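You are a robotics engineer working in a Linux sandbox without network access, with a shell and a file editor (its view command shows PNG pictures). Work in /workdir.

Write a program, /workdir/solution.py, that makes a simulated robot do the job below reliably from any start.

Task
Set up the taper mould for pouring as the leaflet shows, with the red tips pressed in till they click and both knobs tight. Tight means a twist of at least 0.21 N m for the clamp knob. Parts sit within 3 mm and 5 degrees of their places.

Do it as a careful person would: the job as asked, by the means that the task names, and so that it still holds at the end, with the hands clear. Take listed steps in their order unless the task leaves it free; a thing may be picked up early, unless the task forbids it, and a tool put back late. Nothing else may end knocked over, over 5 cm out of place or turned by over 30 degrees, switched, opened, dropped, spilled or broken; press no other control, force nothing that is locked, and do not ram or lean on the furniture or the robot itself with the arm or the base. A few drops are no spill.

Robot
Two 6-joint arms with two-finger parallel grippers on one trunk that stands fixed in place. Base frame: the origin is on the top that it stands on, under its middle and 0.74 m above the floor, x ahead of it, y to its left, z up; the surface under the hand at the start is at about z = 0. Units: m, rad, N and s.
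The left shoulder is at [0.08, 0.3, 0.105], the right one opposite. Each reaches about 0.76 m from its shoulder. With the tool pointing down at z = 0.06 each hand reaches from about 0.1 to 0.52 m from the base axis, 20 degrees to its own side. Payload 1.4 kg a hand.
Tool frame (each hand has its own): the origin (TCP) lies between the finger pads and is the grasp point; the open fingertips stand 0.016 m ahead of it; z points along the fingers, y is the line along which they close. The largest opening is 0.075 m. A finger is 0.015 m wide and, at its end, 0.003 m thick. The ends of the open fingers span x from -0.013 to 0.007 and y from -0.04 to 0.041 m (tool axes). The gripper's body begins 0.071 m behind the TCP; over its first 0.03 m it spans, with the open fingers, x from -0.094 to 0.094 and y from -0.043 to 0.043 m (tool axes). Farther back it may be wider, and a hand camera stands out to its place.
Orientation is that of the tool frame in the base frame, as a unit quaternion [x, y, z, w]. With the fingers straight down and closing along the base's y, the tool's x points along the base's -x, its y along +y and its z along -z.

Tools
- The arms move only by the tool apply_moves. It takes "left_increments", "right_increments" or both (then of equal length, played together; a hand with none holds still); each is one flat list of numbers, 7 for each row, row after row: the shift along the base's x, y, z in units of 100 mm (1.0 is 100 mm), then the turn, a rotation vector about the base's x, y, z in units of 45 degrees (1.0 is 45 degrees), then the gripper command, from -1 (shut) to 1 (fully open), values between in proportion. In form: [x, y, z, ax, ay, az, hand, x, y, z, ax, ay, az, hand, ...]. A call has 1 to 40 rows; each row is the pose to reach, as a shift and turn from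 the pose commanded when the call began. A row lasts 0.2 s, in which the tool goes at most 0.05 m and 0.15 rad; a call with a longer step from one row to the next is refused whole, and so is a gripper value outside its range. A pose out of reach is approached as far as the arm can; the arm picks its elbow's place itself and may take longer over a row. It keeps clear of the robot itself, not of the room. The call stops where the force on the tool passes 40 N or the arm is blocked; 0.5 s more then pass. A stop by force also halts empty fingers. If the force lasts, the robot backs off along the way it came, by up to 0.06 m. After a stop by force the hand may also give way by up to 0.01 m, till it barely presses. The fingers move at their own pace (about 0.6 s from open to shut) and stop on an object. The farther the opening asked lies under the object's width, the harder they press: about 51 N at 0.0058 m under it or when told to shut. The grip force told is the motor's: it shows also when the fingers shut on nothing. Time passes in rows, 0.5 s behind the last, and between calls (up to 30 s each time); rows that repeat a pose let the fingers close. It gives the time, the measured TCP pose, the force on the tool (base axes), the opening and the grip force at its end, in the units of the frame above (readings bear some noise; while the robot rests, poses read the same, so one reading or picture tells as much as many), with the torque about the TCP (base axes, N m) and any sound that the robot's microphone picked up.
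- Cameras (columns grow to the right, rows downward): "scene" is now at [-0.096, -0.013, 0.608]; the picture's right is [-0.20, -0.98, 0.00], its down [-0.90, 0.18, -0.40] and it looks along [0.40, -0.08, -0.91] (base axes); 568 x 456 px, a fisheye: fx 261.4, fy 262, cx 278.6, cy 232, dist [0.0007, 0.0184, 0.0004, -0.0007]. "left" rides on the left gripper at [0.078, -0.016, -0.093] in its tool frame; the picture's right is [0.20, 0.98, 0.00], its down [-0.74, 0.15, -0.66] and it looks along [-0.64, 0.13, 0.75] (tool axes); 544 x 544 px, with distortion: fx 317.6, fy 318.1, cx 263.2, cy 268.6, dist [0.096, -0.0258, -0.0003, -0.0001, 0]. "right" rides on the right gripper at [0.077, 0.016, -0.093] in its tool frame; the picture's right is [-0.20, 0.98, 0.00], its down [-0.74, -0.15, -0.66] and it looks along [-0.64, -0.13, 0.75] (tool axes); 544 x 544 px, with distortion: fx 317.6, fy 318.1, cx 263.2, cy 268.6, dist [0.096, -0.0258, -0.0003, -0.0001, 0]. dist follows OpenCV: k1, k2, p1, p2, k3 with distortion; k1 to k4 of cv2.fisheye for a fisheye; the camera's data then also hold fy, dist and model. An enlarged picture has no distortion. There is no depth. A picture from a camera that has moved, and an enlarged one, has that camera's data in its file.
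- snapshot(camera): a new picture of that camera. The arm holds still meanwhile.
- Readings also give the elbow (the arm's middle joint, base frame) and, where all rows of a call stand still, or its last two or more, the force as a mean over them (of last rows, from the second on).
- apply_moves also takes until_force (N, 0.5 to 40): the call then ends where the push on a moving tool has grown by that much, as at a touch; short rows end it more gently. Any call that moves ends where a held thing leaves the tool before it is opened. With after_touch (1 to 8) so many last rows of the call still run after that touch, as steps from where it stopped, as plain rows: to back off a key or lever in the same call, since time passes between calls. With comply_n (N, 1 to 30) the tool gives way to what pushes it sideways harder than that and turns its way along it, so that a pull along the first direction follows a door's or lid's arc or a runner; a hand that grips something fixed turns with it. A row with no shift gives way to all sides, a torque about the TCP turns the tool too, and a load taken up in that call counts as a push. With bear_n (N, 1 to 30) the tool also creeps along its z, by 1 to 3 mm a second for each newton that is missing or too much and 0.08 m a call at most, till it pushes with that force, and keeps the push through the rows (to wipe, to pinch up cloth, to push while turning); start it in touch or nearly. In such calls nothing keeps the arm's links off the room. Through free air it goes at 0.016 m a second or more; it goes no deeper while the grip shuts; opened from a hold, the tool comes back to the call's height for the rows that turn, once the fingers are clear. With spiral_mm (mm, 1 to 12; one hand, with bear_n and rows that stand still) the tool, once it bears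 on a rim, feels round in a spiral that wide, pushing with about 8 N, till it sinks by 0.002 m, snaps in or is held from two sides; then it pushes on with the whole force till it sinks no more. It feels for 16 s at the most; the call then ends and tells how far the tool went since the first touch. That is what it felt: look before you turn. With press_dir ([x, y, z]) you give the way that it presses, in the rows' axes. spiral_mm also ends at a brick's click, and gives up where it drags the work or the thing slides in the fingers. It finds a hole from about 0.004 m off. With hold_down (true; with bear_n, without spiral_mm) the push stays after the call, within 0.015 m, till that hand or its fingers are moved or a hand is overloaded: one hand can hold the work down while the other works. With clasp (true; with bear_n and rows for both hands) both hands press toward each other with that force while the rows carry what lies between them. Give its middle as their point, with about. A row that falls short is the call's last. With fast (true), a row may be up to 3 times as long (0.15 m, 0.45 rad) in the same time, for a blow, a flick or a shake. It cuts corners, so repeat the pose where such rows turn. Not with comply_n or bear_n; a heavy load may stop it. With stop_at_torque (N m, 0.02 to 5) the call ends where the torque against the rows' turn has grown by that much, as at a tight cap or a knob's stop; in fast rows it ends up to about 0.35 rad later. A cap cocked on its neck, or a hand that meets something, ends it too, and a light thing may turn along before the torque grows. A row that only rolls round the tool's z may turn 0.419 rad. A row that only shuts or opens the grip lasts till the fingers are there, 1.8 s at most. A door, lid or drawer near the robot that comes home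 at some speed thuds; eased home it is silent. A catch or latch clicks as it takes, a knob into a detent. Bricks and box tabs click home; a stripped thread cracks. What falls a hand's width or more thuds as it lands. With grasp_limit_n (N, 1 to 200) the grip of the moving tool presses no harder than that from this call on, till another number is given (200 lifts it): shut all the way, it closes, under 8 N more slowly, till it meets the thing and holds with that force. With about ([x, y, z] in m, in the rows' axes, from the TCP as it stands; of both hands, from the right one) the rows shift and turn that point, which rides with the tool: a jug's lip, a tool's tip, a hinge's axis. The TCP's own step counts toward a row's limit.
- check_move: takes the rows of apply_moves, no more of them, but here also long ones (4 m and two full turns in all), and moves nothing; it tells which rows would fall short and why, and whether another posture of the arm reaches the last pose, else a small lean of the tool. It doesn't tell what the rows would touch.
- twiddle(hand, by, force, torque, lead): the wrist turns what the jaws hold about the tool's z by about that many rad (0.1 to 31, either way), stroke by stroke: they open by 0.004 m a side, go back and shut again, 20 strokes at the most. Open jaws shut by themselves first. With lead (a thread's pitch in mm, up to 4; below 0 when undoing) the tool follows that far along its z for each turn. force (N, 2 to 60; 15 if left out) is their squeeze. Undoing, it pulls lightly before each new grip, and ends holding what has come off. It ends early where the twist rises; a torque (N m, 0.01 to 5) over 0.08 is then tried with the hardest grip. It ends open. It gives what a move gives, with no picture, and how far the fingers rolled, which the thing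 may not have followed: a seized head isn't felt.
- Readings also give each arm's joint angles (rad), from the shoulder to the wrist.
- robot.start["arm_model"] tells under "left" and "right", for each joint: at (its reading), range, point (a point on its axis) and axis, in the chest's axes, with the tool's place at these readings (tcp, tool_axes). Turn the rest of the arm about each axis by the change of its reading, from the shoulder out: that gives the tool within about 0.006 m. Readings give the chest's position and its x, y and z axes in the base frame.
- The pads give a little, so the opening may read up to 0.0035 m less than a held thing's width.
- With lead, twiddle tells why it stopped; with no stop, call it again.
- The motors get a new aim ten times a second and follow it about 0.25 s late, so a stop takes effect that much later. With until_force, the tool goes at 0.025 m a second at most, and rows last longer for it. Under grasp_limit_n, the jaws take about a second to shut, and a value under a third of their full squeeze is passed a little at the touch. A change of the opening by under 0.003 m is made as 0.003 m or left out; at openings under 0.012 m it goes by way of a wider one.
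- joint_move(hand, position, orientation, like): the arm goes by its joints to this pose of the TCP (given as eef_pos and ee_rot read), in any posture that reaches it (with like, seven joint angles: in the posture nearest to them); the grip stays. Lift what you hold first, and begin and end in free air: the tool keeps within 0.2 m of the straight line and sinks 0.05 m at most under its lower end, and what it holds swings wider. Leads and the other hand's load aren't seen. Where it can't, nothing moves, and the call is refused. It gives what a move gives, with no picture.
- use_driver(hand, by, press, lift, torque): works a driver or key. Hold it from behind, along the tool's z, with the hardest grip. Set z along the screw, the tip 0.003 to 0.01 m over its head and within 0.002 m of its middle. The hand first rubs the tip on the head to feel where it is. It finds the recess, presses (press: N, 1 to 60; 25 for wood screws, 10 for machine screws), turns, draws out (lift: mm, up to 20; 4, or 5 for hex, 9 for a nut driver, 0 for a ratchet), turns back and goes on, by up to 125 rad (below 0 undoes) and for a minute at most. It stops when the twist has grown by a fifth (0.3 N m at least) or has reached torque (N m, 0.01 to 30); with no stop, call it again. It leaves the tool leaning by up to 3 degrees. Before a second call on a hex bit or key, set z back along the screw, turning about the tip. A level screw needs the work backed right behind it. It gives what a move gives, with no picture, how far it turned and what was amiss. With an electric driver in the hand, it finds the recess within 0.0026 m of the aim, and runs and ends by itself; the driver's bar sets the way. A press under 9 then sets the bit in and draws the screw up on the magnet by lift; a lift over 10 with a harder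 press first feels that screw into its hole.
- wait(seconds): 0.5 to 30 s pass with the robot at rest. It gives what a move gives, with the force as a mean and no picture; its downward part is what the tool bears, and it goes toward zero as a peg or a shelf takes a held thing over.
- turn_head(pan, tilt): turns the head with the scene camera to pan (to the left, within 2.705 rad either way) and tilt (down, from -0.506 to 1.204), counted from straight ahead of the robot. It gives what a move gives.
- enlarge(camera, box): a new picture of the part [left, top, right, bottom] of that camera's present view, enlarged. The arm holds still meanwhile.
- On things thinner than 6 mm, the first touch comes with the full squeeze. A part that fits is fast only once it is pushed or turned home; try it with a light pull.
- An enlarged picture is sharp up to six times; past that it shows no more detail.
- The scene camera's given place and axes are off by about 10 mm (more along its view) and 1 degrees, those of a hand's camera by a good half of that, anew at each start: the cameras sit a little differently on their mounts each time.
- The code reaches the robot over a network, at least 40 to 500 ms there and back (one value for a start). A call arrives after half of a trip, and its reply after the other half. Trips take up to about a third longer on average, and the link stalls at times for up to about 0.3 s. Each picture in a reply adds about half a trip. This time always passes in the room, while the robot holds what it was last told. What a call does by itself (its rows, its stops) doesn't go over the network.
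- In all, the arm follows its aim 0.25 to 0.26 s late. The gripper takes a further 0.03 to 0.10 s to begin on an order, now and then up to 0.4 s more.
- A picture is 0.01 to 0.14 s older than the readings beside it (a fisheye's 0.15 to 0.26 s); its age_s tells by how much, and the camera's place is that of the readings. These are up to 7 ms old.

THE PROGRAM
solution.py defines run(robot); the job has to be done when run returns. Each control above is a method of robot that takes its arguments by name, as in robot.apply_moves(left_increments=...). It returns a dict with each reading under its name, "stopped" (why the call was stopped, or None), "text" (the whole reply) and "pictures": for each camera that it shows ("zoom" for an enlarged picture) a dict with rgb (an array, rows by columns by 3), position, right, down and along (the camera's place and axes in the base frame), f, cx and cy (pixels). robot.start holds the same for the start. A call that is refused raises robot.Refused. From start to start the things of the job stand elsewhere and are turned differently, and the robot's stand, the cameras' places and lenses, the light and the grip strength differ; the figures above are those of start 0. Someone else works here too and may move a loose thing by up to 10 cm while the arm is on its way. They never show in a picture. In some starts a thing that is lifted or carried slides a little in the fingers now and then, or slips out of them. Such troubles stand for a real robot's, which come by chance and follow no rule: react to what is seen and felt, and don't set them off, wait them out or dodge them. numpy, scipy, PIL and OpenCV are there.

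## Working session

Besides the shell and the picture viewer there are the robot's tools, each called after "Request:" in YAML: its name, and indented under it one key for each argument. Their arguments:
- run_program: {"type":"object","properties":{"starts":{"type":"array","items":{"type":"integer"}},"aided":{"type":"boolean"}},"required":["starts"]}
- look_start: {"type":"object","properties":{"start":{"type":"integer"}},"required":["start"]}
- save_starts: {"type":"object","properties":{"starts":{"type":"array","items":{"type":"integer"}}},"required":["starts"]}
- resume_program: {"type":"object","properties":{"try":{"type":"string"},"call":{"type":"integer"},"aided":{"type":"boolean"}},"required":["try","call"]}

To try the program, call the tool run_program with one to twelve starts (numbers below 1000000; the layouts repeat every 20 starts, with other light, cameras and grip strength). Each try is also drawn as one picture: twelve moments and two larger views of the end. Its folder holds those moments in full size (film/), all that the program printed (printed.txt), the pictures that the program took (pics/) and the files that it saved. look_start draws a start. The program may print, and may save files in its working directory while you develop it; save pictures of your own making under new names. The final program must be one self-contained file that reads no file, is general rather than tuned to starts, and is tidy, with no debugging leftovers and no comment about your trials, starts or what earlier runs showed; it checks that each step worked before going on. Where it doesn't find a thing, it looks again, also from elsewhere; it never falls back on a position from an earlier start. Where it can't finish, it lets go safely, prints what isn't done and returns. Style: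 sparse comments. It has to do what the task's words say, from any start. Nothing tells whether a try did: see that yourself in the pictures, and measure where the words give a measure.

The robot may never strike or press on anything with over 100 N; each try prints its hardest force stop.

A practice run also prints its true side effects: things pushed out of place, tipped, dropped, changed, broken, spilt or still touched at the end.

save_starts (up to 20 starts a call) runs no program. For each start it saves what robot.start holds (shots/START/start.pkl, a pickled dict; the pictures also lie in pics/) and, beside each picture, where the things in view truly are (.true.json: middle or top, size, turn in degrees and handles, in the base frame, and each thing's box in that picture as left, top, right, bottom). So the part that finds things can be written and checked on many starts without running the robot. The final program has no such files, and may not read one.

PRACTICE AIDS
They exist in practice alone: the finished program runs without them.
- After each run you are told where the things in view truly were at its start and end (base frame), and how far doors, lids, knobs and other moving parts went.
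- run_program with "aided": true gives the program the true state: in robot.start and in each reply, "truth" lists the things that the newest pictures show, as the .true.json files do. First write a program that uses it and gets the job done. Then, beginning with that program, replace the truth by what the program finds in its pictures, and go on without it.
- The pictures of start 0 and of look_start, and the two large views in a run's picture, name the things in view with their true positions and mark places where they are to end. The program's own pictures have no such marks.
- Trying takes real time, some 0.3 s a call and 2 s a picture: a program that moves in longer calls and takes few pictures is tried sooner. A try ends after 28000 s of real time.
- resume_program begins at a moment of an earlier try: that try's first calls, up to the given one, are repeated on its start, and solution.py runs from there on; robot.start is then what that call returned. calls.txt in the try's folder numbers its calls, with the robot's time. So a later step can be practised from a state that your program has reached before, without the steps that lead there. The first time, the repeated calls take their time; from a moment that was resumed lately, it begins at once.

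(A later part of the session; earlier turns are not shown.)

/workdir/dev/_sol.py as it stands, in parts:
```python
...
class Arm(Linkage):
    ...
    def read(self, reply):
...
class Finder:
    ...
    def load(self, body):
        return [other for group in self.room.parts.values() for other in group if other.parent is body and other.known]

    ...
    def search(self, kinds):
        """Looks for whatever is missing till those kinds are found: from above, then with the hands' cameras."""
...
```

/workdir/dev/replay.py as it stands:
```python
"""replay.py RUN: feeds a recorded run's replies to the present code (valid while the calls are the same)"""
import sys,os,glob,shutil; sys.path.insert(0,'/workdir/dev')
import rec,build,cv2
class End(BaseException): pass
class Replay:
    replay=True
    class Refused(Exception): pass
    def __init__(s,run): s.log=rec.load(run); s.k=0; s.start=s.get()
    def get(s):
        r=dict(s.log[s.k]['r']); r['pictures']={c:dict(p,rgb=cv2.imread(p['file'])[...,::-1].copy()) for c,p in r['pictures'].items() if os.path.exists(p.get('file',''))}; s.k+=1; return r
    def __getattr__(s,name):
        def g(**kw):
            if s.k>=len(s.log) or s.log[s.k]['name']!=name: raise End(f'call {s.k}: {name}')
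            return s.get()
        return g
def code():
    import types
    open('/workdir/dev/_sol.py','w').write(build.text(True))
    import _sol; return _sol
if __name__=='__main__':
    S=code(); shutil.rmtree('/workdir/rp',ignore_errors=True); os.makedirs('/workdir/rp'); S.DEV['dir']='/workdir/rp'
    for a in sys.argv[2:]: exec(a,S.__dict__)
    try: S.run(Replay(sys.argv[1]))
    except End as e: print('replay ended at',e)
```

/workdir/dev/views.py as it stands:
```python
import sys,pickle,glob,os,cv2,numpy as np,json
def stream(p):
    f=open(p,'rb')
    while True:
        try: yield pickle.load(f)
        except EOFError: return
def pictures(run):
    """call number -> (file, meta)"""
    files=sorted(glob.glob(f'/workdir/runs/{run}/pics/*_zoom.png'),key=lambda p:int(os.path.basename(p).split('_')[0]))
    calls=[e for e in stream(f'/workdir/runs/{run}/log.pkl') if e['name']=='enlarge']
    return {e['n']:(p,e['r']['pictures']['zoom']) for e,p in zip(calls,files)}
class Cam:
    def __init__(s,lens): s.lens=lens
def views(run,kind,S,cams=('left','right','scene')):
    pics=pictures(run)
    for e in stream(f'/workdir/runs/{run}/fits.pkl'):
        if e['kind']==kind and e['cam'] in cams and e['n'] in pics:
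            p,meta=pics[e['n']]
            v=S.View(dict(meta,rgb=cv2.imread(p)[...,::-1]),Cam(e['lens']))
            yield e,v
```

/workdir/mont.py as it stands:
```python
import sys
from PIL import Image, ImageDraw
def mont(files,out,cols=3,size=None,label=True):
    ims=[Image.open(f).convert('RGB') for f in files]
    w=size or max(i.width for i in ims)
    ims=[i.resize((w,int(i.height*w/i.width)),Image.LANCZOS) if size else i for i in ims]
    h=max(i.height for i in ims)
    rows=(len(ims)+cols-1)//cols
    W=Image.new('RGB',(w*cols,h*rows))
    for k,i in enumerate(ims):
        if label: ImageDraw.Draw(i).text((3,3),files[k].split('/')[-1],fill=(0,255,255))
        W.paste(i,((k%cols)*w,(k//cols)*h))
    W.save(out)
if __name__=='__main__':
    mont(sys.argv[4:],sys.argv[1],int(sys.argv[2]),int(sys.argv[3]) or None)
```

View /tmp/m.png

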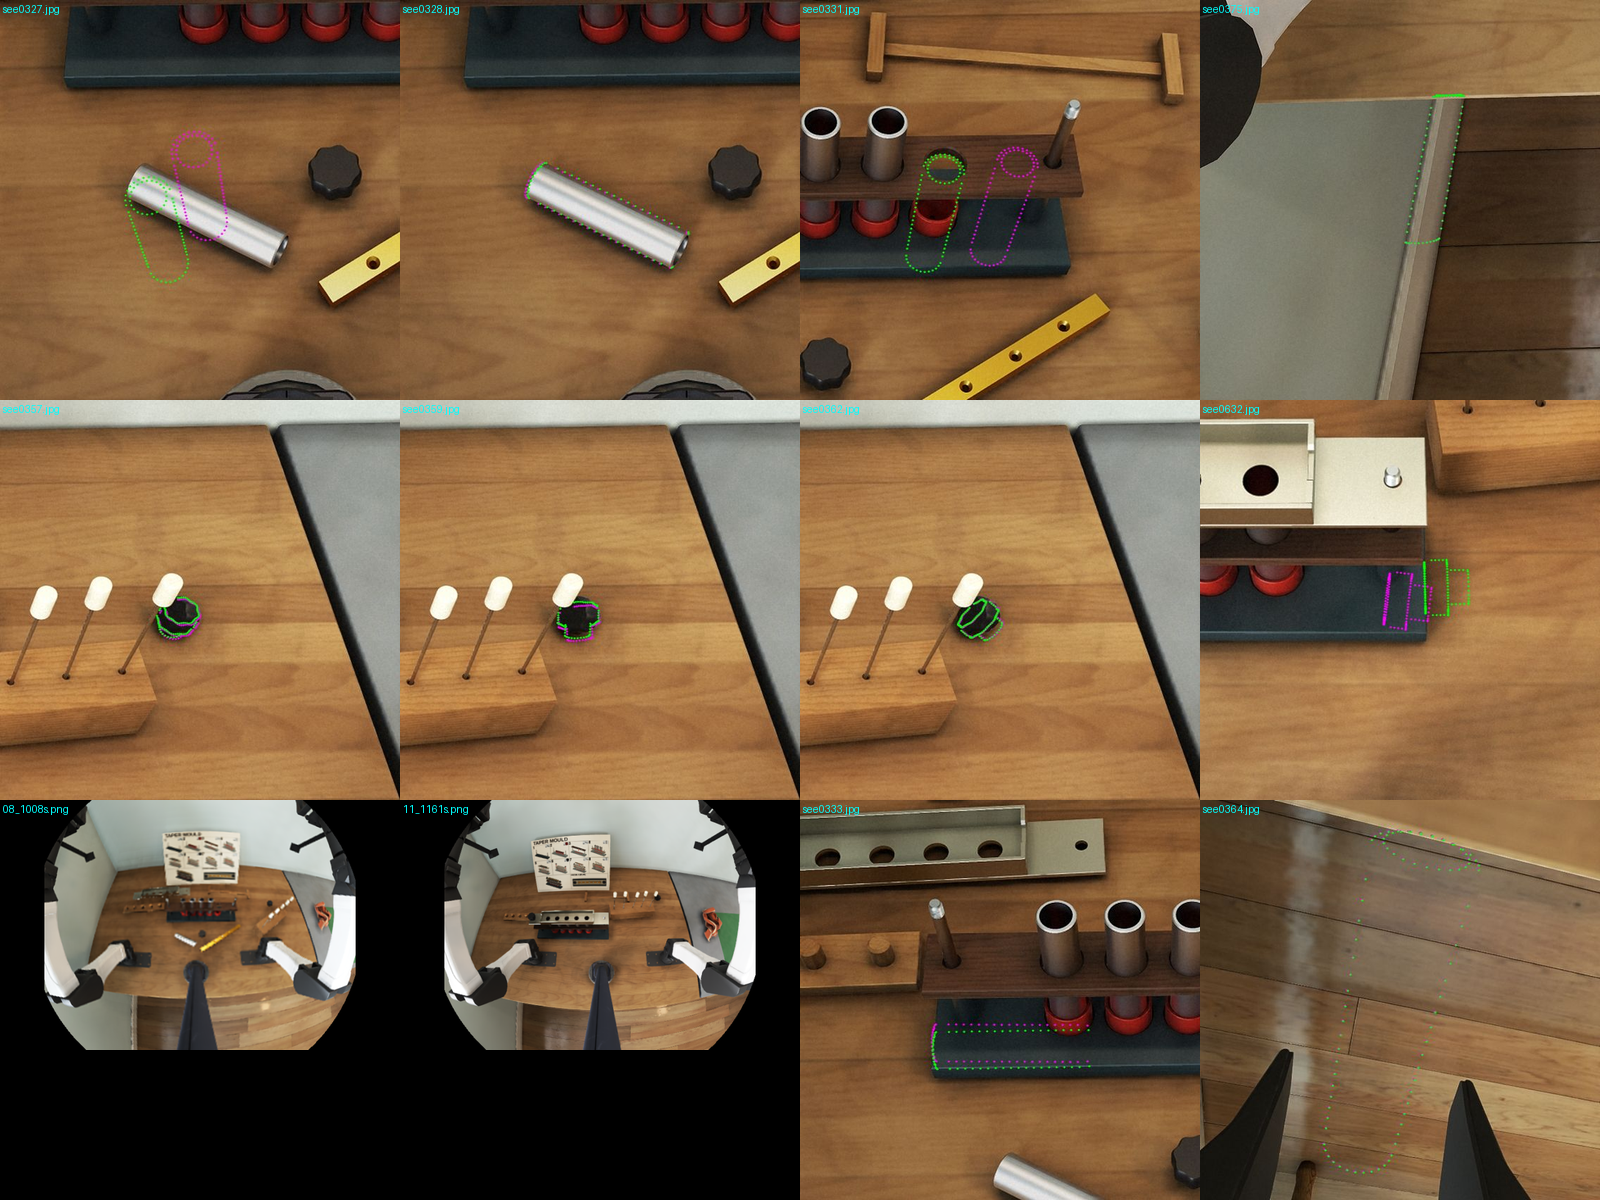

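```bash
cd /workdir/dev; cat t_s.py; sed -n 80,175p hooks.py; python3 - <<'E'
import json,glob,numpy as np
P=[]
for f in glob.glob('/workdir/shots/*/pics/*scene.true.json'):
    t=json.load(open(f)); t=t['things'] if isinstance(t,dict) else t
    P+=[(x['centre'][0],x['centre'][1],x['name']) for x in t if 'centre' in x]
P.sort(); print(P[:6]); print(P[-2:])
E
```

```text
"""t_s.py RUN...: the finder on recorded scene pictures (the recorded box nearest to the one asked for)"""
from replay import *
from views import *
import types,time
S=code(); globals().update({k:v for k,v in S.__dict__.items() if not k.startswith('__')}); DEV['dir']='/workdir/rp'
class Emu:
    class Refused(Exception): pass
    def __init__(s,run,a,b):
        s.log=list(stream(f'/workdir/runs/{run}/log.pkl')); s.pics=pictures(run); s.n=0; s.t=0; s.truth=[]
        s.looks=[e for e in s.log if e['name']=='enlarge' and e['kw']['camera']=='scene' and a<=e['n']<=b]
        for e in s.log:
            if e['n']<=b and e['r'].get('truth'):
                t=e['r']['truth']; s.truth=t['things'] if isinstance(t,dict) else t
        s.calls=0
    def enlarge(s,camera,box):
        s.calls+=1; box=np.array(box)
        def cost(e):
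            b=np.array(e['kw']['box']); return 5*(np.maximum(b[:2]-box[:2]-8,0).sum()+np.maximum(box[2:]-b[2:]-8,0).sum())+np.abs(b-box).sum()*.3
        e=min(s.looks,key=cost); p,meta=s.pics[e['n']]
        return dict(pictures=dict(zoom=dict(meta,rgb=cv2.imread(p)[...,::-1].copy())))
def fresh(run):
    log=list(stream(f'/workdir/runs/{run}/log.pkl'))
    k=next(e['n'] for e in log if e['name']=='snapshot'); end=next(e['n'] for e in log if e['n']>k and e['name']=='apply_moves')
    emu=Emu(run,k,end); DEV['rec']=emu
    emu.start=dict(log[0]['r'],pictures={c:dict(p,rgb=np.zeros((456,568,3) if c=='scene' else (544,544,3),'u1')) for c,p in log[0]['r']['pictures'].items()})
    job=Job(emu); room=job.room
    last=[e for e in log if e['n']<k and e['name']=='apply_moves'][-1]['r']
    for a in room.arms: a.read(last)
    head=camera_pose(log[k]['r']['pictures']['scene']); room.scene.T,room.head=head@inv(room.head)@room.scene.T,head; room.scene.loosen(spread(3,.4))
    return job,emu
if __name__=='__main__':
  for run in sys.argv[1:]:
    job,emu=fresh(run); room=job.room; t=time.time(); out=[]
    S.note=lambda *a: out.append(f'{a[1][:3]} {a[2]}') if a[0]=='FOUND' else 0; S.trace=lambda *a:0
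    sv=job.finder.scan(); sv.add_walls(); job.finder.find(sv,room.scene)
    print(run,emu.calls,len(emu.looks),'%.0fs'%(time.time()-t),*out,'MISSING',[b.kind.name for b in job.finder.missing((BASE,BLOCK,RACK)+ORDER)],flush=True)
            s.n += 1
            if s.n > OPT.get('cap', 2500):
                raise SystemError('call cap')
            s.put(name, kw, r)
            return r
        return g


def sounds(r):
    return [l for l in r['text'].splitlines() if not l.startswith(('left', 'right', 'time', 'chest', 'head'))] or ''


def true_of(body):
    m = body.middle()
    c = [t for t in DEV['rec'].truth if t['name'] == NAMES.get(body.kind.name) and length(t['centre'] - m) < 0.02]
    return ('true', c[0]['centre'], c[0]['foot_top_z'], c[0]['tilt']) if c else ()


def _ids():
    g = globals()
    return {k: v for k, v in g.items() if isinstance(v, Kind) or k in ('Job', 'Room', 'Finder', 'Belief', 'Arm', 'Camera', 'Body', 'Shape', 'Frame', 'View', 'Survey', 'Way', 'Thread', 'Linkage')}


def checkpoint(job, kind, extra=None):
    job.extra = extra
    ids = {id(v): k for k, v in _ids().items()}
    ids[id(job.robot)] = 'robot'

    class P(pickle.Pickler):
        def persistent_id(s, o):
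            return ids.get(id(o))
    ids[id(job.finder.first)] = 'first'
    for a in job.room.arms:
        a.reply = dict(a.reply, pictures={})
    with open(f'{DEV["dir"]}/cp{DEV["rec"].n:04d}.pkl', 'wb') as f:
        P(f).dump(job)
    if OPT.get('until') == kind.name:
        raise Trouble('until ' + kind.name)


def halt():
    DEV['troubles'] = DEV.get('troubles', 0) + 1
    if DEV['troubles'] >= OPT.get('troubles', 99):
        raise Trouble('too many troubles')


def load_checkpoint(path, robot):
    ids = dict(_ids(), robot=robot, first=True)

    class U(pickle.Unpickler):
        def persistent_load(s, k):
            return ids[k]
    return U(open(path, 'rb')).load()


def resume(robot):
    if 'cp' not in OPT:
        return False
    job = load_checkpoint(OPT['cp'], robot)
    robot.n = int(OPT['cp'][-8:-4])
    try:
        (OPT.get('then') or Job.assemble)(job)
    except Trouble as trouble:
        print("Not done:", trouble)
    return True


[(-0.026, 0.352, 'wick bridge'), (-0.009, 0.49, 'mould tip'), (0.0, 0.198, 'mould tip'), (0.079, 0.435, 'mould tip'), (0.081, -0.12, 'mould tip'), (0.081, 0.119, 'mould tip')]
[(0.521, 0.368, 'mould tip'), (0.531, 0.063, 'mould tip')]
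```

```bash
cd /workdir/dev; sed -n 1,30p replay.py; grep -n -A12 '^class Body' ../src/3_vision.py;  grep -n -A8 'def lose\|def lies\|def put\|def found' ../src/3_vision.py; ls ../runs/038_start91/cp* ../runs/038_start98/cp* ../runs/038_start94/cp* ../runs/038_start84/cp* | sed 's/.*start//' | tr '\n' ' '; grep -h -E 'LOST|####|FOUND (tip|pin)' ../runs/038_start{84,94,99}/notes.txt | awk -F'[][ ]' '$2>100' | cut -c1-150
```

```text
"""replay.py RUN: feeds a recorded run's replies to the present code (valid while the calls are the same)"""
import sys,os,glob,shutil; sys.path.insert(0,'/workdir/dev')
import rec,build,cv2
class End(BaseException): pass
class Replay:
    replay=True
    class Refused(Exception): pass
    def __init__(s,run): s.log=rec.load(run); s.k=0; s.start=s.get()
    def get(s):
        r=dict(s.log[s.k]['r']); r['pictures']={c:dict(p,rgb=cv2.imread(p['file'])[...,::-1].copy()) for c,p in r['pictures'].items() if os.path.exists(p.get('file',''))}; s.k+=1; return r
    def __getattr__(s,name):
        def g(**kw):
            if s.k>=len(s.log) or s.log[s.k]['name']!=name: raise End(f'call {s.k}: {name}')
            return s.get()
        return g
def code():
    import types
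    open('/workdir/dev/_sol.py','w').write(build.text(True))
    import _sol; return _sol
if __name__=='__main__':
    S=code(); shutil.rmtree('/workdir/rp',ignore_errors=True); os.makedirs('/workdir/rp'); S.DEV['dir']='/workdir/rp'
    for a in sys.argv[2:]: exec(a,S.__dict__)
    try: S.run(Replay(sys.argv[1]))
    except End as e: print('replay ended at',e)
216:class Body(Frame):
217-    def __init__(self, belief, kind):
218-        super().__init__(belief, pose(), np.zeros(6))
219-        self.kind, self.known, self.seated, self.sure = kind, False, False, False
220-        self.strayed, self.failures = False, 0
221-
222-    def lies(self):
223-        return self.parent is None and toppled(self.T)
224-
225-    def own(self, A):
226-        """Doubt in the body's axes; for one that lies, it is given in the table's."""
227-        return adjoint(pose(self.kind.core, self.T[:3, :3].T)) @ A if self.lies() else A
228-
222:    def lies(self):
223-        return self.parent is None and toppled(self.T)
224-
225-    def own(self, A):
226-        """Doubt in the body's axes; for one that lies, it is given in the table's."""
227-        return adjoint(pose(self.kind.core, self.T[:3, :3].T)) @ A if self.lies() else A
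228-
229-    def loosen(self, A):
230-        super().loosen(self.own(A))
--
232:    def put(self, T, A, parent=None):
233-        self.T, self.parent, self.known = T, parent, True
234-        self.belief.fade(self.slots, 0, 0)
235-        self.loosen(A)
236-
237:    def lose(self):
238-        self.known, self.strayed = False, True
239-
240:    def found(self):
241-        return self.known and (not isinstance(self.parent, Body) or self.parent.found())
242-
243-    def middle(self):
244-        return self.corners().mean(0)
245-
246-    def corners(self):
247-        return at(self.world(), self.kind.corners)
248-
84/cp0073.pkl 84/cp0100.pkl 84/cp0122.pkl 84/cp0146.pkl 84/cp0169.pkl 84/cp0188.pkl 84/cp0267.pkl 84/cp0313.pkl 84/cp0345.pkl 84/cp0376.pkl 84/cp0408.pkl 84/cp0442.pkl 84/cp0474.pkl 84/cp0504.pkl 84/cp0544.pkl 84/cp0571.pkl 84/cp0628.pkl 84/cp0887.pkl 84/cp0917.pkl 84/cp0997.pkl 84/cp1016.pkl 84/cp1092.pkl 84/cp1166.pkl 84/cp1240.pkl 84/cp1337.pkl 91/cp0069.pkl 91/cp0092.pkl 91/cp0130.pkl 91/cp0194.pkl 91/cp0218.pkl 91/cp0245.pkl 91/cp0333.pkl 91/cp0364.pkl 91/cp0395.pkl 91/cp0425.pkl 91/cp0456.pkl 91/cp0490.pkl 91/cp0504.pkl 91/cp0689.pkl 91/cp0873.pkl 91/cp0969.pkl 91/cp1144.pkl 91/cp1290.pkl 91/cp1436.pkl 94/cp0073.pkl 94/cp0100.pkl 94/cp0135.pkl 94/cp0164.pkl 94/cp0187.pkl 94/cp0209.pkl 94/cp0296.pkl 94/cp0394.pkl 94/cp0505.pkl 94/cp0552.pkl 94/cp0575.pkl 94/cp0678.pkl 94/cp0718.pkl 94/cp0765.pkl 94/cp0804.pkl 94/cp0836.pkl 94/cp0867.pkl 94/cp0900.pkl 94/cp0930.pkl 94/cp0968.pkl 94/cp0996.pkl 94/cp1057.pkl 94/cp1301.pkl 94/cp1329.pkl 94/cp1360.pkl 94/cp1390.pkl 94/cp1419.pkl 94/cp1427.pkl 94/cp1474.pkl 98/cp0082.pkl 98/cp0106.pkl 98/cp0132.pkl 98/cp0157.pkl 98/cp0181.pkl 98/cp0239.pkl 98/cp0286.pkl 98/cp0323.pkl 98/cp0354.pkl 98/cp0387.pkl 98/cp0420.pkl 98/cp0455.pkl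 98/cp0492.pkl 98/cp0530.pkl 98/cp0558.pkl 98/cp0636.pkl 98/cp0653.pkl 98/cp0677.pkl 98/cp0683.pkl 98/cp0689.pkl 98/cp0695.pkl 98/cp0701.pkl 98/cp0707.pkl 98/cp0713.pkl [178 265s] #### LAYING tip right 3.2831098427276215 [0.11 0.09] -59.99999999999999 lean 28
[198 296s] FOUND tip 0.95 [120.06  72.65  15.09] 91.12128878052732 119.30633191588011
[277 360s] FOUND tip 0.97 [163.49 129.9   12.  ] 0.011874548008954582 -6.05485684596057e-07
[110 126s] FOUND tip 0.98 [496.95 487.5   15.02] 91.40523494513229 147.39395052583964
[306 300s] FOUND tip 0.96 [238.83 319.72  15.17] 88.80510156662358 -140.3826032070849
[404 349s] FOUND tip 1.00 [163.9  -76.38  12.05] 179.3729117019948 179.86251774472464
[515 459s] FOUND tip 0.93 [ 113.17 -125.86   15.27] 87.9603030633696 -165.1965474899286
[562 509s] FOUND tip 0.90 [ 239.54 -331.13   12.  ] 0.006557800033380124 3.013674925562732e-07
[688 615s] FOUND tip 1.00 [206.66 -84.02  15.22] 88.32486248462178 98.30366628828735
[728 660s] FOUND tip 0.99 [156.85 -41.61  12.  ] 0.012893915200841042 -4.556428519434726e-07
[775 719s] #### SKEW brace -0.8
[774 1473s] #### SKEW bridge 1.5
[956 1769s] FOUND pin block 0.28 [457.88 164.36  26.  ] 0.01605402690579974 -85.32927839105523
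[1078 1946s] FOUND pin 0.99 [250.99  69.18   5.87] 88.6997789570969 -39.919994699974595 true [0.246, 0.068, 0.005] [-0.008, 0.017] 88
[1089 1946s] FOUND pin 0.75 [-225.33  426.06    4.5 ] 87.66094814343504 -2.12929398894215
[1097 1946s] FOUND pin 0.74 [-180.67 -305.35    4.96] 87.98091765481139 89.77794541889845
[1105 1946s] FOUND pin 0.83 [-179.36 -178.4     4.75] 87.78883573294787 -89.09702738199009
[1115 1946s] FOUND pin 0.72 [-114.09  333.99    4.56] 87.62264502087599 88.6059849024159
[1166 2079s] FOUND pin 0.83 [-178.69 -165.71    4.62] 87.62699794054672 -90.86919052100755
[1176 2079s] FOUND pin 0.72 [-114.24  333.61    4.78] 87.6096730468157 86.32143521303529
[1202 2079s] FOUND pin 0.65 [749.53 568.11   4.12] 86.91168694488361 -99.29146122966695
[1233 2184s] FOUND pin 0.72 [-114.2   333.83    4.79] 87.6331524800129 86.36860676293253
[1241 2184s] FOUND pin 0.92 [-178.67 -165.38    4.7 ] 87.70594059754697 -90.7357515468217
[1270 2260s] FOUND pin 0.74 [-178.15 -165.94    4.47] 87.56956549642214 -88.34033946937163
[1278 2260s] FOUND pin 0.88 [-178.07 -305.9     5.03] 88.02847468581001 89.36889969175313
[1311 2325s] FOUND pin 0.74 [-225.95  424.38    4.97] 88.0463121835906 -1.2055493106135446
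[1319 2325s] FOUND pin 0.72 [-178.   -306.12    5.03] 88.03775079800732 89.35644783338763
[1345 2325s] FOUND pin 0.71 [-114.5   333.3     4.65] 87.68147941234561 93.08187906930323
```

```bash
cd /workdir/runs/038_start99; awk -F'[][ ]' '$2>=774 && $2<=960' notes.txt | grep -v -E 'see#|travel|at grip' | sed -E 's/ Mz [-0-9.]+//; s/ gap [0-9.]+//' | cut -c1-170
```

```text
[774 1473s] #### SKEW bridge 1.5
[778 1474s] hover [ 0.2 -0.8 16.4] [ 0.2 -0.5 -0.5] F [1.5, -0.8, 1.9]  true [0.32, 0.267, 0.157] [0.15, 0.164] 1
[779 1478s]   land [-0.3  2.5  4.3] [ 0.6  0.1 -0.1] F [-0.2, 0.3, 0.4]  true [0.323, 0.267, 0.145] [0.139, 0.151] 1
[781 1480s]   lower 0 [-0.6  2.2  0.9] [ 0.5  0.8 -0.4] F [1.9, -0.2, 3.3]  true [0.323, 0.266, 0.14] [0.134, 0.147] 1
[783 1482s]   lower 0 [0.2 1.9 1.1] [ 1.3  1.1 -0.4] F [1.1, -1.4, 3.5]  true [0.323, 0.266, 0.141] [0.134, 0.147] 1
[785 1484s]   lower 4 [0.4 1.6 1. ] [ 0.8  1.2 -0.3] F [-0.2, -0.7, 5.4]  true [0.323, 0.266, 0.14] [0.134, 0.147] 1
[787 1486s]   lower 7 [0.5 1.5 0.6] [ 0.5  1.1 -0.4] F [0.8, 0.2, 8.6]  true [0.323, 0.266, 0.14] [0.134, 0.147] 0
[791 1488s] down [ 0.4  2.5 -0.3] [ 0.3 -0.1 -0.7] F [1.9, -1.9, 1.8]  true [0.323, 0.266, 0.14] [0.134, 0.147] 0
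[793 1493s] released [ 0.9 -0.5 -0.3] [1.1 0.6 1.1] F [-2.6, 0.5, -2.1]  true [0.323, 0.266, 0.14] [0.134, 0.147] 0
[793 1493s] SEATED bridge 
[796 1498s] INSPECT bridge True [ 0.5   0.31 -0.25] True true [0.323, 0.266, 0.14] [0.134, 0.147] 0
[796 1498s] ==== PLAN pin left cost 7.6 lean 54 -0.08
[798 1504s]     pin [350.1   5.6  85.4] yaw 57.7 tilt 0.3 sd [1.6 0.6 0.2] true [341.   1.  85.] -123.0 1
[803 1512s] shut 12.8 40.5
[805 1515s] in hand [-0.29  0.12  2.82] [-0.43  0.18 -0.06] true [0.343, 0.002, 0.136] [0.059, 0.213] 1
[810 1522s] hover [  2.7  -1.1 143.7] [-0.2 -0.7  0.6] F [0.0, -0.4, 1.7]  true [0.32, 0.351, 0.233] [0.156, 0.31] 1
[811 1526s]   land [  2.3  -2.7 133.6] [-0.6 -0.1  0.7] F [-0.1, -1.4, 2.6]  true [0.321, 0.352, 0.224] [0.147, 0.301] 0
[812 1528s]   lower 0 [ -0.2  -5.6 133.5] [-1.4  0.7  0.8] F [-0.8, -1.7, 4.5]  true [0.323, 0.352, 0.224] [0.146, 0.301] 1
[813 1529s]   lower 5 [  0.4  -4.9 132.7] [-0.6  0.   0.8] F [0.4, -0.2, 4.5]  true [0.324, 0.352, 0.224] [0.146, 0.301] 0
[815 1538s] felt [  1.5  -2.4 133.4] [-0.4 -0.2  0.5] F [-1.0, 0.6, 0.9]  true [0.322, 0.351, 0.224] [0.147, 0.301] 0
[816 1540s]   lower 0 [ -2.2  -5.7 133.5] [-1.4  1.   0.6] F [-0.3, -0.5, 3.4]  true [0.324, 0.351, 0.224] [0.146, 0.301] 1
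[817 1542s]   lower 6 [ -1.4  -4.8 132.7] [-0.6  0.2  0.6] F [0.6, -1.4, 5.0]  true [0.325, 0.351, 0.224] [0.146, 0.301] 1
[821 1543s] down [-10.7 -33.9 138.7] [-11.4   4.6   1. ] F [-0.3, 0.2, -3.1]  true [0.326, 0.352, 0.223] [0.146, 0.3] 0
[825 1547s] hover [  4.5  -3.  142.1] [ 0.1 -2.7  0.7] F [1.4, 0.1, 2.3]  true [0.311, 0.343, 0.231] [0.154, 0.309] 12
[826 1551s]   land [  1.7  -1.3 130. ] [-0.1 -0.4  0.3] F [0.6, 1.1, 2.9]  true [0.309, 0.343, 0.219] [0.142, 0.296] 11
[827 1553s]   lower 0 [  2.1  -1.7 121.3] [-0.  -0.4  0.4] F [0.5, -0.1, 1.5]  true [0.309, 0.343, 0.211] [0.133, 0.288] 11
[828 1554s]   lower 0 [  1.9  -1.6 111.8] [-0.4 -0.1  0.3] F [1.2, -0.1, 4.8]  true [0.309, 0.343, 0.201] [0.124, 0.278] 11
[829 1557s]   lower 2 [ -0.9 -11.6 110.4] [-2.8  0.9  0.6] F [-0.5, 1.0, 8.8] 
[831 1566s] felt [ -3.4  -6.9 109.5] [-0.5  0.2  0.8] F [0.3, 0.9, -0.7] 
[832 1568s]   lower 0 [ -4.   -7.7 110.5] [-1.8  1.3  0.7] F [1.5, 1.1, 5.3] 
[836 1569s] down [ -2.4  -8.8 111.1] [-1.9  0.6  0.7] F [-0.7, -0.3, -0.2] 
[840 1574s] hover [  2.9  -1.1 149.2] [ 1.9 -1.3  0.5] F [0.5, -0.5, -0.1] 
[841 1579s]   land [  2.2  -0.1 129.8] [ 0.1 -0.6  0.7] F [1.4, 0.2, 1.4] 
[842 1581s]   lower 0 [  3.7   0.8 120.6] [ 0.2 -0.8  0.5] F [1.0, -1.1, 2.2] 
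[843 1583s]   lower 0 [  6.4   2.  105.5] [ 0.4 -1.2  0.4] F [0.5, -0.3, 0.9] 
[844 1585s]   lower 0 [ 9.7  4.2 86.9] [ 0.6 -1.7  0.4] F [0.3, 0.9, 2.8] 
[845 1587s]   lower 0 [13.4  6.7 67.8] [ 1.1 -2.2  0.3] F [-1.0, -0.2, 1.7] 
[846 1589s]   lower 0 [16.4 10.7 47.4] [ 1.5 -2.5  0.4] F [-1.9, 0.6, 2.1] 
[847 1591s]   lower 0 [22.6 14.3 25.8] [ 2.2 -3.6  0.7] F [-4.3, -0.4, 3.1] 
[848 1594s]   lower 0 [28.4 16.3  6.1] [ 2.2 -4.   0.9] F [-7.6, -1.7, 7.2] 
[849 1596s]   lower 0 [28.1 13.7  3.4] [ 1.2 -4.   0.8] F [-11.5, -3.5, 14.6] 
[850 1599s]   lower 5 [28.9 13.7  2.8] [ 1.2 -4.1  0.6] F [-10.7, -3.5, 16.9] 
[852 1609s] felt [29.7 14.3  3.5] [ 1.7 -4.4  0.5] F [-10.4, -1.0, 9.2] 
[853 1611s]   lower 0 [29.7 11.6  3.2] [ 0.7 -4.2  0.7] F [-11.8, -3.3, 14.8] 
[854 1614s]   lower 4 [29.9 12.4  2.8] [ 0.9 -4.3  0.6] F [-10.3, -3.4, 18.3] 
[858 1615s] down [32.3 13.7  0.4] [-0.2 -3.9  1. ] F [-3.0, -0.1, 2.2] 
[863 1631s] hover [  0.6  -1.8 142.7] [ 0.  -0.3  0.8] F [1.1, 0.1, 1.0] 
[864 1635s]   land [  1.9  -0.9 130.1] [ 0.1 -0.4  0.4] F [-0.1, -0.7, 1.9] 
[865 1636s]   lower 0 [  1.2  -1.  128.9] [-0.9  0.6  0.3] F [-0.1, 0.2, 3.8] 
[866 1638s]   lower 5 [  1.3  -2.4 127.8] [-0.3 -0.1  0.3] F [-0.9, 0.2, 5.9] 
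[868 1647s] felt [  1.6  -3.  127.7] [-0.3 -0.5  0.8] F [-1.6, 1.0, 0.6] 
[869 1649s]   lower 0 [  1.   -3.8 128.4] [-1.4  0.6  0.5] F [-0.8, -2.2, 5.5] 
[873 1650s] down [  2.1  -8.1 129.7] [-2.8  0.6  0.7] F [-1.7, 0.9, -1.3] 
[877 1663s]   lower 0 [-1.8  1.6 42.7] [0.5 0.3 0.5] F [1.5, -2.2, 1.8] 
[878 1665s]   lower 0 [-1.7  1.4 27.8] [0.3 0.3 0.3] F [0.2, -0.3, 0.0] 
[879 1667s]   lower 0 [-2.2  0.9 12.1] [0.3 0.5 0.3] F [0.5, -1.1, 1.0] 
[880 1670s]   lower 0 [ 0.3  1.6 -3.4] [0.3 0.1 0.7] F [1.0, -1.7, 1.1] 
[881 1671s]   lower 0 [-0.1  0.  -6.6] [-0.   0.1  0.5] F [2.4, -2.0, 1.1] 
[882 1672s]   lower 0 [ -0.3   0.5 -10.6] [0.1 0.1 0.5] F [-0.5, -0.6, 0.7] 
[884 1676s] !!!! TROUBLE the pin doesn't go in
[956 1769s] FOUND pin block 0.28 [457.88 164.36  26.  ] 0.01605402690579974 -85.32927839105523
[956 1769s] ==== PLAN pin left cost 9.2 lean 54 -0.08
[959 1783s] !!!! TROUBLE the pin block is not where it was
```

```bash
cd /workdir/runs/038_start99; awk -F'[][ ]' '$2>=806 && $2<=840' notes.txt | grep -E 'see#' | cut -c1-130
```

```text
[808 1522s]   see#399 left pin n=44 shown=0.58 share=0.91 chi=1 [-0.1 -0.2 -0. ] [-0.1  0.  -0. ]
[809 1522s]   see#400 left pin n=44 shown=0.58 share=0.87 chi=1 [-0.   0.1  0. ] [-0.  0. -0.]
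[810 1522s]   see#401 scene base n=700 shown=0.81 share=0.74 chi=1 [ 0. -0. -0.] [-0.  -0.   0.1]
[810 1522s]   see#402 scene bridge n=128 shown=0.93 share=0.77 chi=8 [ 0.4  0.4 -0.1] [ 0.  -0.2  0.2]
[810 1522s]   see#403 scene pin n=23 shown=0.30 share=0.23 chi=0 [-0.1  0.1 -0.1] [ 0. -0. -0.]
[810 1522s]   see#404 scene pin n=23 shown=0.30 share=0.61 chi=5 [-4.4  0.2  2.7] [ 0.1  1.9 -0. ]
[810 1522s]   see#405 scene pin n=25 shown=0.32 share=0.64 chi=8 [ -8.6 -19.6  -0.9] [-8.8  4.1 -0. ]
[819 1543s]   see#406 left pin n=43 shown=0.57 share=0.92 chi=1 [ 0.7 -0.1  0. ] [-0.1 -0.2 -0. ]
[820 1543s]   see#407 left pin n=43 shown=0.57 share=0.88 chi=1 [0.1 0.  0. ] [-0.1 -0.   0. ]
[821 1543s]   see#408 scene base n=682 shown=0.79 share=0.78 chi=1 [-0.  -0.1 -0. ] [-0.  0.  0.]
[821 1543s]   see#409 scene bridge n=109 shown=0.79 share=0.83 chi=5 [ 0.1  0.1 -0.1] [ 0.  -0.1  0.1]
[821 1543s]   see#410 scene pin n=27 shown=0.35 share=0.27 chi=1 [-0.7 -0.3  0.4] [-0.   0.1 -0. ]
[821 1543s]   see#411 scene pin n=27 shown=0.35 share=0.60 chi=13 [-7.   0.2  3.3] [0.1 3.  0. ]
[821 1543s]   see#412 scene pin n=30 shown=0.39 share=0.74 chi=11 [-10.6 -27.2   4.7] [-10.2   4.7   0. ]
[823 1547s]   see#413 left pin n=53 shown=0.69 share=0.67 chi=9 [ 3.   0.1 -1.5] [ 0.3 -0.6 -0.1]
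[824 1547s]   see#414 left pin n=53 shown=0.69 share=0.60 chi=0 [0.1 0.5 0.1] [ 0.2 -0.   0. ]
[824 1547s]   see#415 left pin n=49 shown=0.64 share=0.94 chi=11 [ 3.2 -0.7  0.1] [-0.  -2.4  0. ]
[825 1547s]   see#416 scene base n=720 shown=0.84 share=0.78 chi=1 [ 0. -0. -0.] [-0. -0.  0.]
[825 1547s]   see#417 scene bridge n=137 shown=0.99 share=0.79 chi=5 [ 0.   0.  -0.1] [ 0.  -0.1  0.1]
[825 1547s]   see#418 scene pin n=17 shown=0.22 share=0.48 chi=3 [ 1.1 -0.8 -0.1] [-0.2 -0.1  0.1]
[825 1547s]   see#419 scene pin n=16 shown=0.21 share=0.54 chi=0 [ 1.3 -0.2 -0. ] [-0.1 -0.4  0. ]
[825 1547s]   see#420 scene pin n=14 shown=0.18 share=0.50 chi=1 [1.8 3.2 0. ] [ 1.2 -0.6 -0. ]
[834 1569s]   see#421 left pin n=48 shown=0.62 share=0.94 chi=3 [ 1.  -0.   0.2] [ 0.1 -0.5 -0. ]
[835 1569s]   see#422 left pin n=48 shown=0.62 share=0.91 chi=1 [0.1 0.5 0.1] [ 0.2 -0.1  0. ]
[836 1569s]   see#423 scene base n=674 shown=0.78 share=0.81 chi=1 [ 0.  -0.1 -0. ] [0. 0. 0.]
[836 1569s]   see#424 scene bridge n=105 shown=0.76 share=0.88 chi=6 [ 0.  0. -0.] [ 0. -0.  0.]
[836 1569s]   see#425 scene pin n=20 shown=0.26 share=0.67 chi=2 [ 0.  -0.5  0.2] [-0.1  0.1  0. ]
[838 1574s]   see#426 left pin n=48 shown=0.62 share=0.93 chi=1 [-0.  -0.2 -0. ] [-0.1 -0.  -0. ]
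[839 1574s]   see#427 left pin n=49 shown=0.64 share=0.90 chi=1 [ 0.  -0.1  0. ] [-0. -0. -0.]
[840 1574s]   see#428 scene base n=720 shown=0.84 share=0.78 chi=0 [-0. -0. -0.] [-0. -0.  0.]
[840 1574s]   see#429 scene bridge n=138 shown=1.00 share=0.79 chi=4 [ 0.  0. -0.] [ 0.  -0.1  0. ]
[840 1574s]   see#430 scene pin n=24 shown=0.31 share=0.56 chi=5 [-1.2 -0.8  0.7] [-0.2  0.3 -0. ]
[840 1574s]   see#431 scene pin n=25 shown=0.32 share=0.61 chi=1 [ 1.7 -0.2  1.1] [-0.1 -0.8 -0. ]
[840 1574s]   see#432 scene pin n=22 shown=0.29 share=0.65 chi=3 [1.7 1.6 5.9] [ 2.1 -1.1 -0.1]
```

```bash
cd /workdir; python3 mont.py /tmp/m.png 3 520 runs/038_start99/see0403.jpg runs/038_start99/see0404.jpg runs/038_start99/see0412.jpg runs/038_start99/see0400.jpg runs/038_start99/see0415.jpg runs/038_start99/see0418.jpg
```

```text
(no output)
```

View /tmp/m.png

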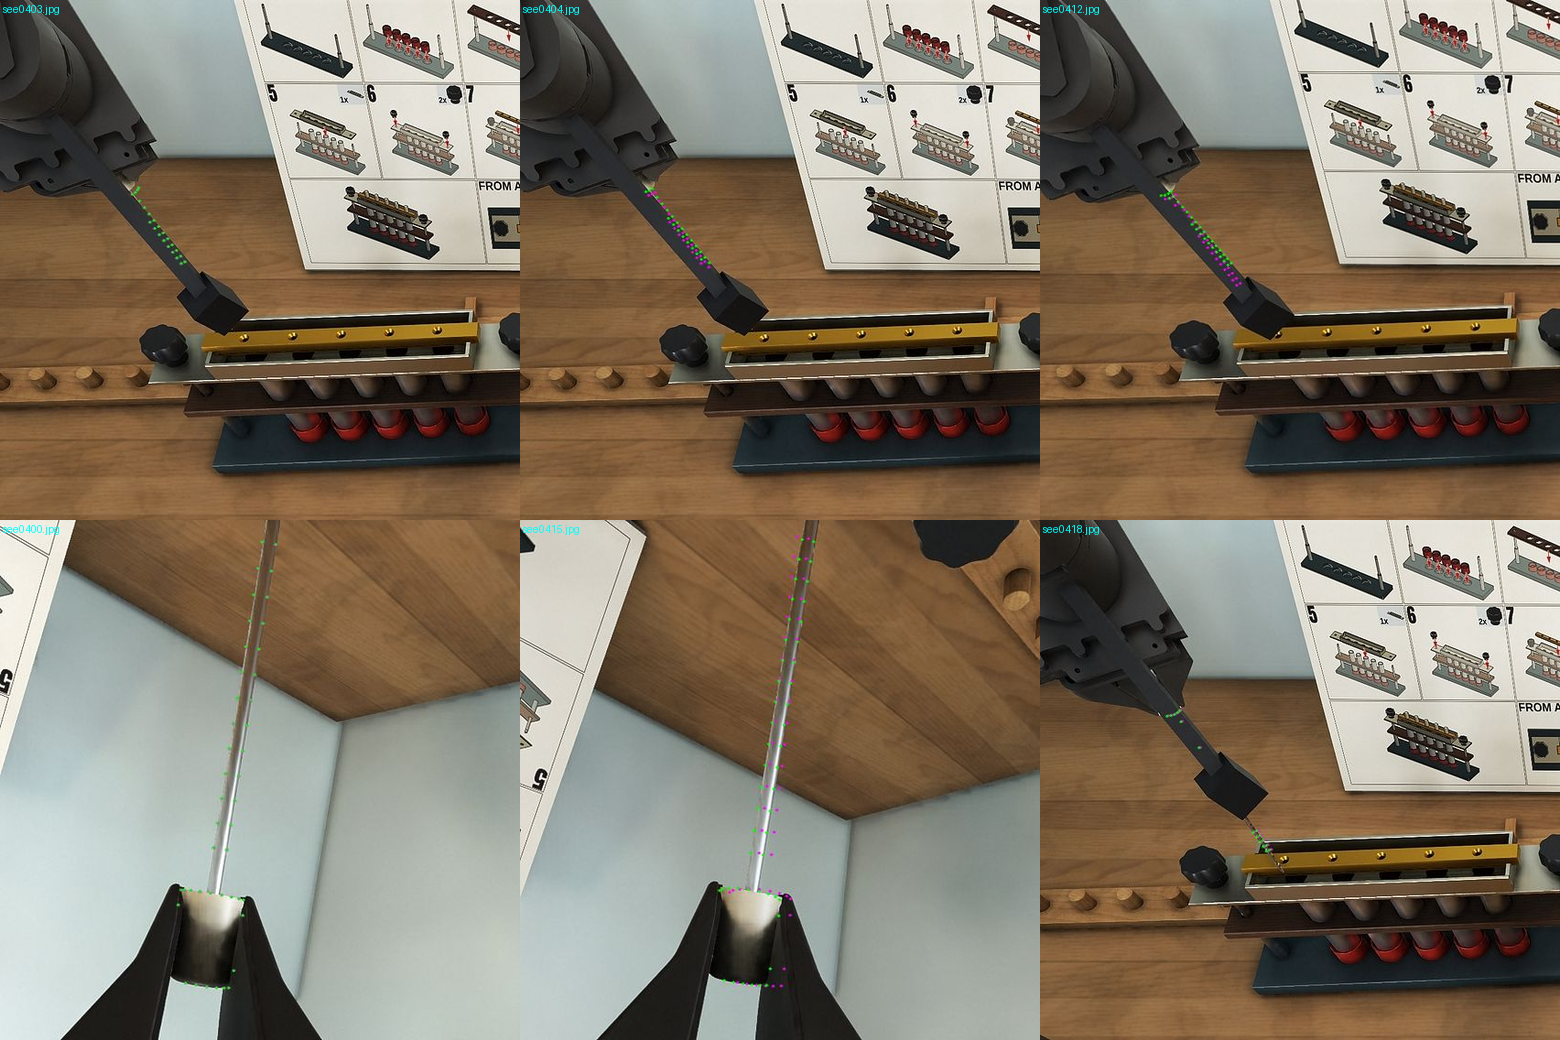

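```bash
cd /workdir/dev; cat > t_pin2.py <<'E'
import re,glob,sys,numpy as np
for f in sorted(glob.glob('/workdir/runs/03[8]_start*/notes.txt')+glob.glob('/workdir/runs/039_start*/notes.txt')):
    L=open(f).read().splitlines(); on=False; sc=''
    for i,l in enumerate(L):
        if '====' in l: on='PLAN pin' in l; head=l.split('PLAN pin')[-1][:26]; k=0
        if not on: continue
        m=re.search(r'scene pin n=\d+ shown=(\S+) share=(\S+) chi=\d+ (\[.*?\])',l)
        if m: sc+=' %s/%s'%(m[1][1:],m[2][1:])+('%s'%m[3] if len(sc)==0 else '')
        if 'travel' in l or '] down' in l: sc=''
        if '] hover' in l: hov=re.search(r'hover (\[.*?\])',l)[1]; s=sc; sc=''
        if '  land' in l:
            k+=1; v=re.search(r'land (\[.*?\])',l)[1]
            nxt=[re.search(r'lower \d+ \[(.*?)\]',x) for x in L[i+1:i+5]]; z=[float(x[1].split()[2]) for x in nxt if x]
            if k<=2: print(f[-12:-10],k,head[:2],head.split('lean')[-1][:3],'hov',hov,'land',v,'IN' if z and min(z)<118 else 'MISS',s[:60])
E
python3 t_pin2.py
```

```text
80 1  r  46 hov [  0.4   3.6 143.5] land [  0.5   1.5 131.6] IN  .58/.91[-0.6 -0.1 -0.3]
80 1  r  63 hov [  1.5  -1.8 143.4] land [ -0.5   1.1 129. ] IN  .60/.91[-0.2 -1.8  0.4]
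80 1  r  63 hov [  2.4   1.3 141.9] land [  1.8   0.8 129.6] IN  .47/.94[-0.1 -1.   0.2]
80 1  r  63 hov [  3.   -2.8 142.8] land [  2.9  -4.7 132.6] MISS  .48/.97[-0.5 -1.3  0.3]
80 2  r  63 hov [  1.3   1.9 142.1] land [  1.6  -0.3 129.3] IN  .47/.94[ 0.   0.6 -0.2]
80 1  r  46 hov [  0.7   1.7 143.3] land [ -3.3   1.8 133.5] IN  .62/.96[ 1.6  0.1 -0.2]
80 2  r  46 hov [  0.3   2.8 143. ] land [ -3.4   1.6 132.7] IN  .62/.96[ 0.7 -0.1 -0.2]
82 1  l  63 hov [ -4.1  -0.6 145. ] land [ -1.7  -0.2 132.6] IN  .62/.94[-2.9 -2.7  0.4]
82 1  r  63 hov [  2.6  -2.7 138.1] land [ -0.5  -3.3 133.6] MISS  .61/.91[ 1.1 -2.7  0.7]
82 2  r  63 hov [  0.8  -0.1 146.2] land [  2.4   0.3 123.7] IN  .61/.83[-0.3  0.2  0. ]
82 1  r  54 hov [ -4.2   2.3 138.5] land [ -5.2   0.3 132.9] IN  .60/.98[-1.  -3.3 -0.6]
82 2  r  54 hov [ -3.3   3.  139.5] land [ -0.9   0.6 126.8] IN  .60/.96[-0.  -0.2 -0.1]
82 1  r  54 hov [ -1.5  -1.6 142.8] land [ -5.7   0.4 133.3] MISS  .60/.91[-1.2 -3.8 -0.3]
82 2  r  54 hov [ -4.2   0.9 143.8] land [ -4.9  -0.5 133. ] MISS  .60/.91[-0.1 -0.3 -0.1]
82 1  r  54 hov [ -3.5  -3.5 140.5] land [ -4.8  -3.7 132.5] MISS  .60/.93[ 0.8 -3.8 -0.5]
82 2  r  54 hov [ -3.8   0.2 146.9] land [ -1.5  -0.8 128.1] IN  .60/.89[-0.1  0.3  0. ]
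82 1  r  54 hov [  1.7   5.3 142.1] land [ -1.1  -0.8 128.7] IN  .62/.98[1.2 3.6 0.2]
84 1  r  54 hov [ -0.6   2.2 142.3] land [ -1.7   1.7 130.9] IN  .60/.91[ 1.8 -1.5  0.2]
84 1  r  54 hov [ -3.1  -0.1 142.8] land [ -2.8   1.  130.5] IN  .60/.93[-0.9 -2.5  0.3]
84 1  r  54 hov [  0.9   2.  142.5] land [  0.7   1.  129. ] IN  .60/.98[-0.6 -1.9 -0.4]
84 1  r  54 hov [  0.2   7.6 144.3] land [ -3.4   4.2 132.6] IN  .60/.96[1.1 2.6 0. ]
84 1  r  54 hov [  0.3   6.8 140.5] land [ -4.4   5.2 132.5] IN  .60/.85[2.2 2.8 0.2]
84 2  r  54 hov [ -3.2   8.5 143.8] land [ -6.6   6.7 127.7] IN  .60/.89[0.3 0.4 0.1]
88 1  l  63 hov [ -2.4  -2.3 142.6] land [ -0.6  -0.3 131. ] IN  .62/.94[-3.1 -0.8  0.3]
88 1  r  63 hov [  0.5   0.7 143.7] land [ -0.6   0.3 133.7] IN  .60/.59[-0.4 -1.7  0.1] .60/.57 .60/.89
88 1  r  54 hov [ -4.7  -2.9 142.2] land [ -1.   -0.4 132.1] IN  .61/.91[-1.5 -4.5 -1.1]
88 1  r  63 hov [ -1.7   4.  142.1] land [ -0.4   0.6 131.5] IN  .60/.87[ 0.   2.4 -0.2]
88 1  r  54 hov [ -2.7   0.2 140.7] land [ -2.9   0.6 133.1] IN  .60/.67[-3.1 -4.  -0.4]
92 1  l  63 hov [  1.5   3.5 143.8] land [  0.4   0.7 130.3] IN  .60/.98[0.5 2.6 0.1]
92 1  r  54 hov [  1.3   4.6 140.2] land [  0.6   2.3 128.7] IN  .60/.93[ 0.9  1.6 -0.2]
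92 1  r  54 hov [ -2.1   2.6 137. ] land [ -2.7   2.  133.2] MISS  .60/.70[-1.5 -4.1 -0.5]
92 2  r  54 hov [ -0.5   3.5 140. ] land [ -2.    1.9 131.4] IN  .60/.85[ 0.  -0.2 -0.2]
92 1  r  54 hov [ -0.7   2.1 139.9] land [ -0.3   0.6 130.4] IN  .60/.65[-1.7 -2.3 -0.4]
92 1  r  46 hov [  0.3   1.3 141.7] land [ -0.9   0.8 131.3] IN  .60/.67[-1.1 -1.5 -0.4]
93 1  r  54 hov [  3.3   4.2 141. ] land [  0.1   0.9 128.2] IN  .60/.41[-0.1 -1.8  0.2] .62/.94
93 1  r  54 hov [  1.1   2.3 141.2] land [  1.1   1.  128.7] IN  .60/.96[-0.1 -1.3 -0.6]
93 1  r  54 hov [  0.3   1.3 144.1] land [ -1.3   1.5 131.5] IN  .60/.63[-0.2 -1.  -0.5] .60/.98
93 1  r  54 hov [ -2.9   4.5 143. ] land [ -2.2   0.7 130.7] IN  .60/.46[-0.2 -0.5 -0.1] .60/.87
93 1  r  54 hov [ -1.9   1.7 142.5] land [ -1.8   1.6 131.2] IN  .60/.72[-0.2 -0.6 -0.3]
94 1  l  63 hov [  0.5  -1.5 144.8] land [  0.6   1.1 129.9] IN  .62/.98[-0.1 -0.1  0.1]
94 1  r  54 hov [  1.2  -0.5 139.6] land [ -0.3   0.7 125.9] IN  .62/.98[-0.1 -2.6  0.2]
94 1  r  54 hov [ -2.2  -2.2 141.3] land [ -0.8  -0.5 127.1] IN  .60/.98[-1.5 -3.4  0.4]
94 1  r  54 hov [ -3.5   0.5 141.9] land [ -2.6  -1.  131.3] IN  .60/.93[-0.1  0.8  0.1]
94 1  r  63 hov [ -2.7  -0.4 141.3] land [ -0.8   1.9 129.4] IN  .60/.85[-0.8 -1.9 -0.1]
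95 1  r  63 hov [  1.1  -0.9 142.6] land [  1.8   0.1 131.8] IN  .57/.98[ 1.2 -2.9  0.5]
95 1  r  54 hov [  2.9  -2.5 143.1] land [  2.2   0.1 129.4] IN  .60/.93[ 1.5 -2.   0.2]
95 1  r  54 hov [ -2.    1.6 141.8] land [ -2.7   2.4 133.3] IN  .60/.98[-0.8 -2.3 -0.4]
95 1  r  54 hov [ -2.1   6.4 141.9] land [ -2.8   1.5 132.1] IN  .60/.96[1.1 3.  0.2]
95 1  r  46 hov [ -2.2   3.2 143.2] land [ -1.9   0.4 132.8] IN  .60/.65[-0.  -0.   0.1]
99 1  l  54 hov [  2.7  -1.1 143.7] land [  2.3  -2.7 133.6] MISS  .30/.23[-0.1  0.1 -0.1] .30/.61 .32/.64
99 2  l  54 hov [  4.5  -3.  142.1] land [  1.7  -1.3 130. ] IN  .22/.48[ 1.1 -0.8 -0.1] .21/.54 .18/.50
```

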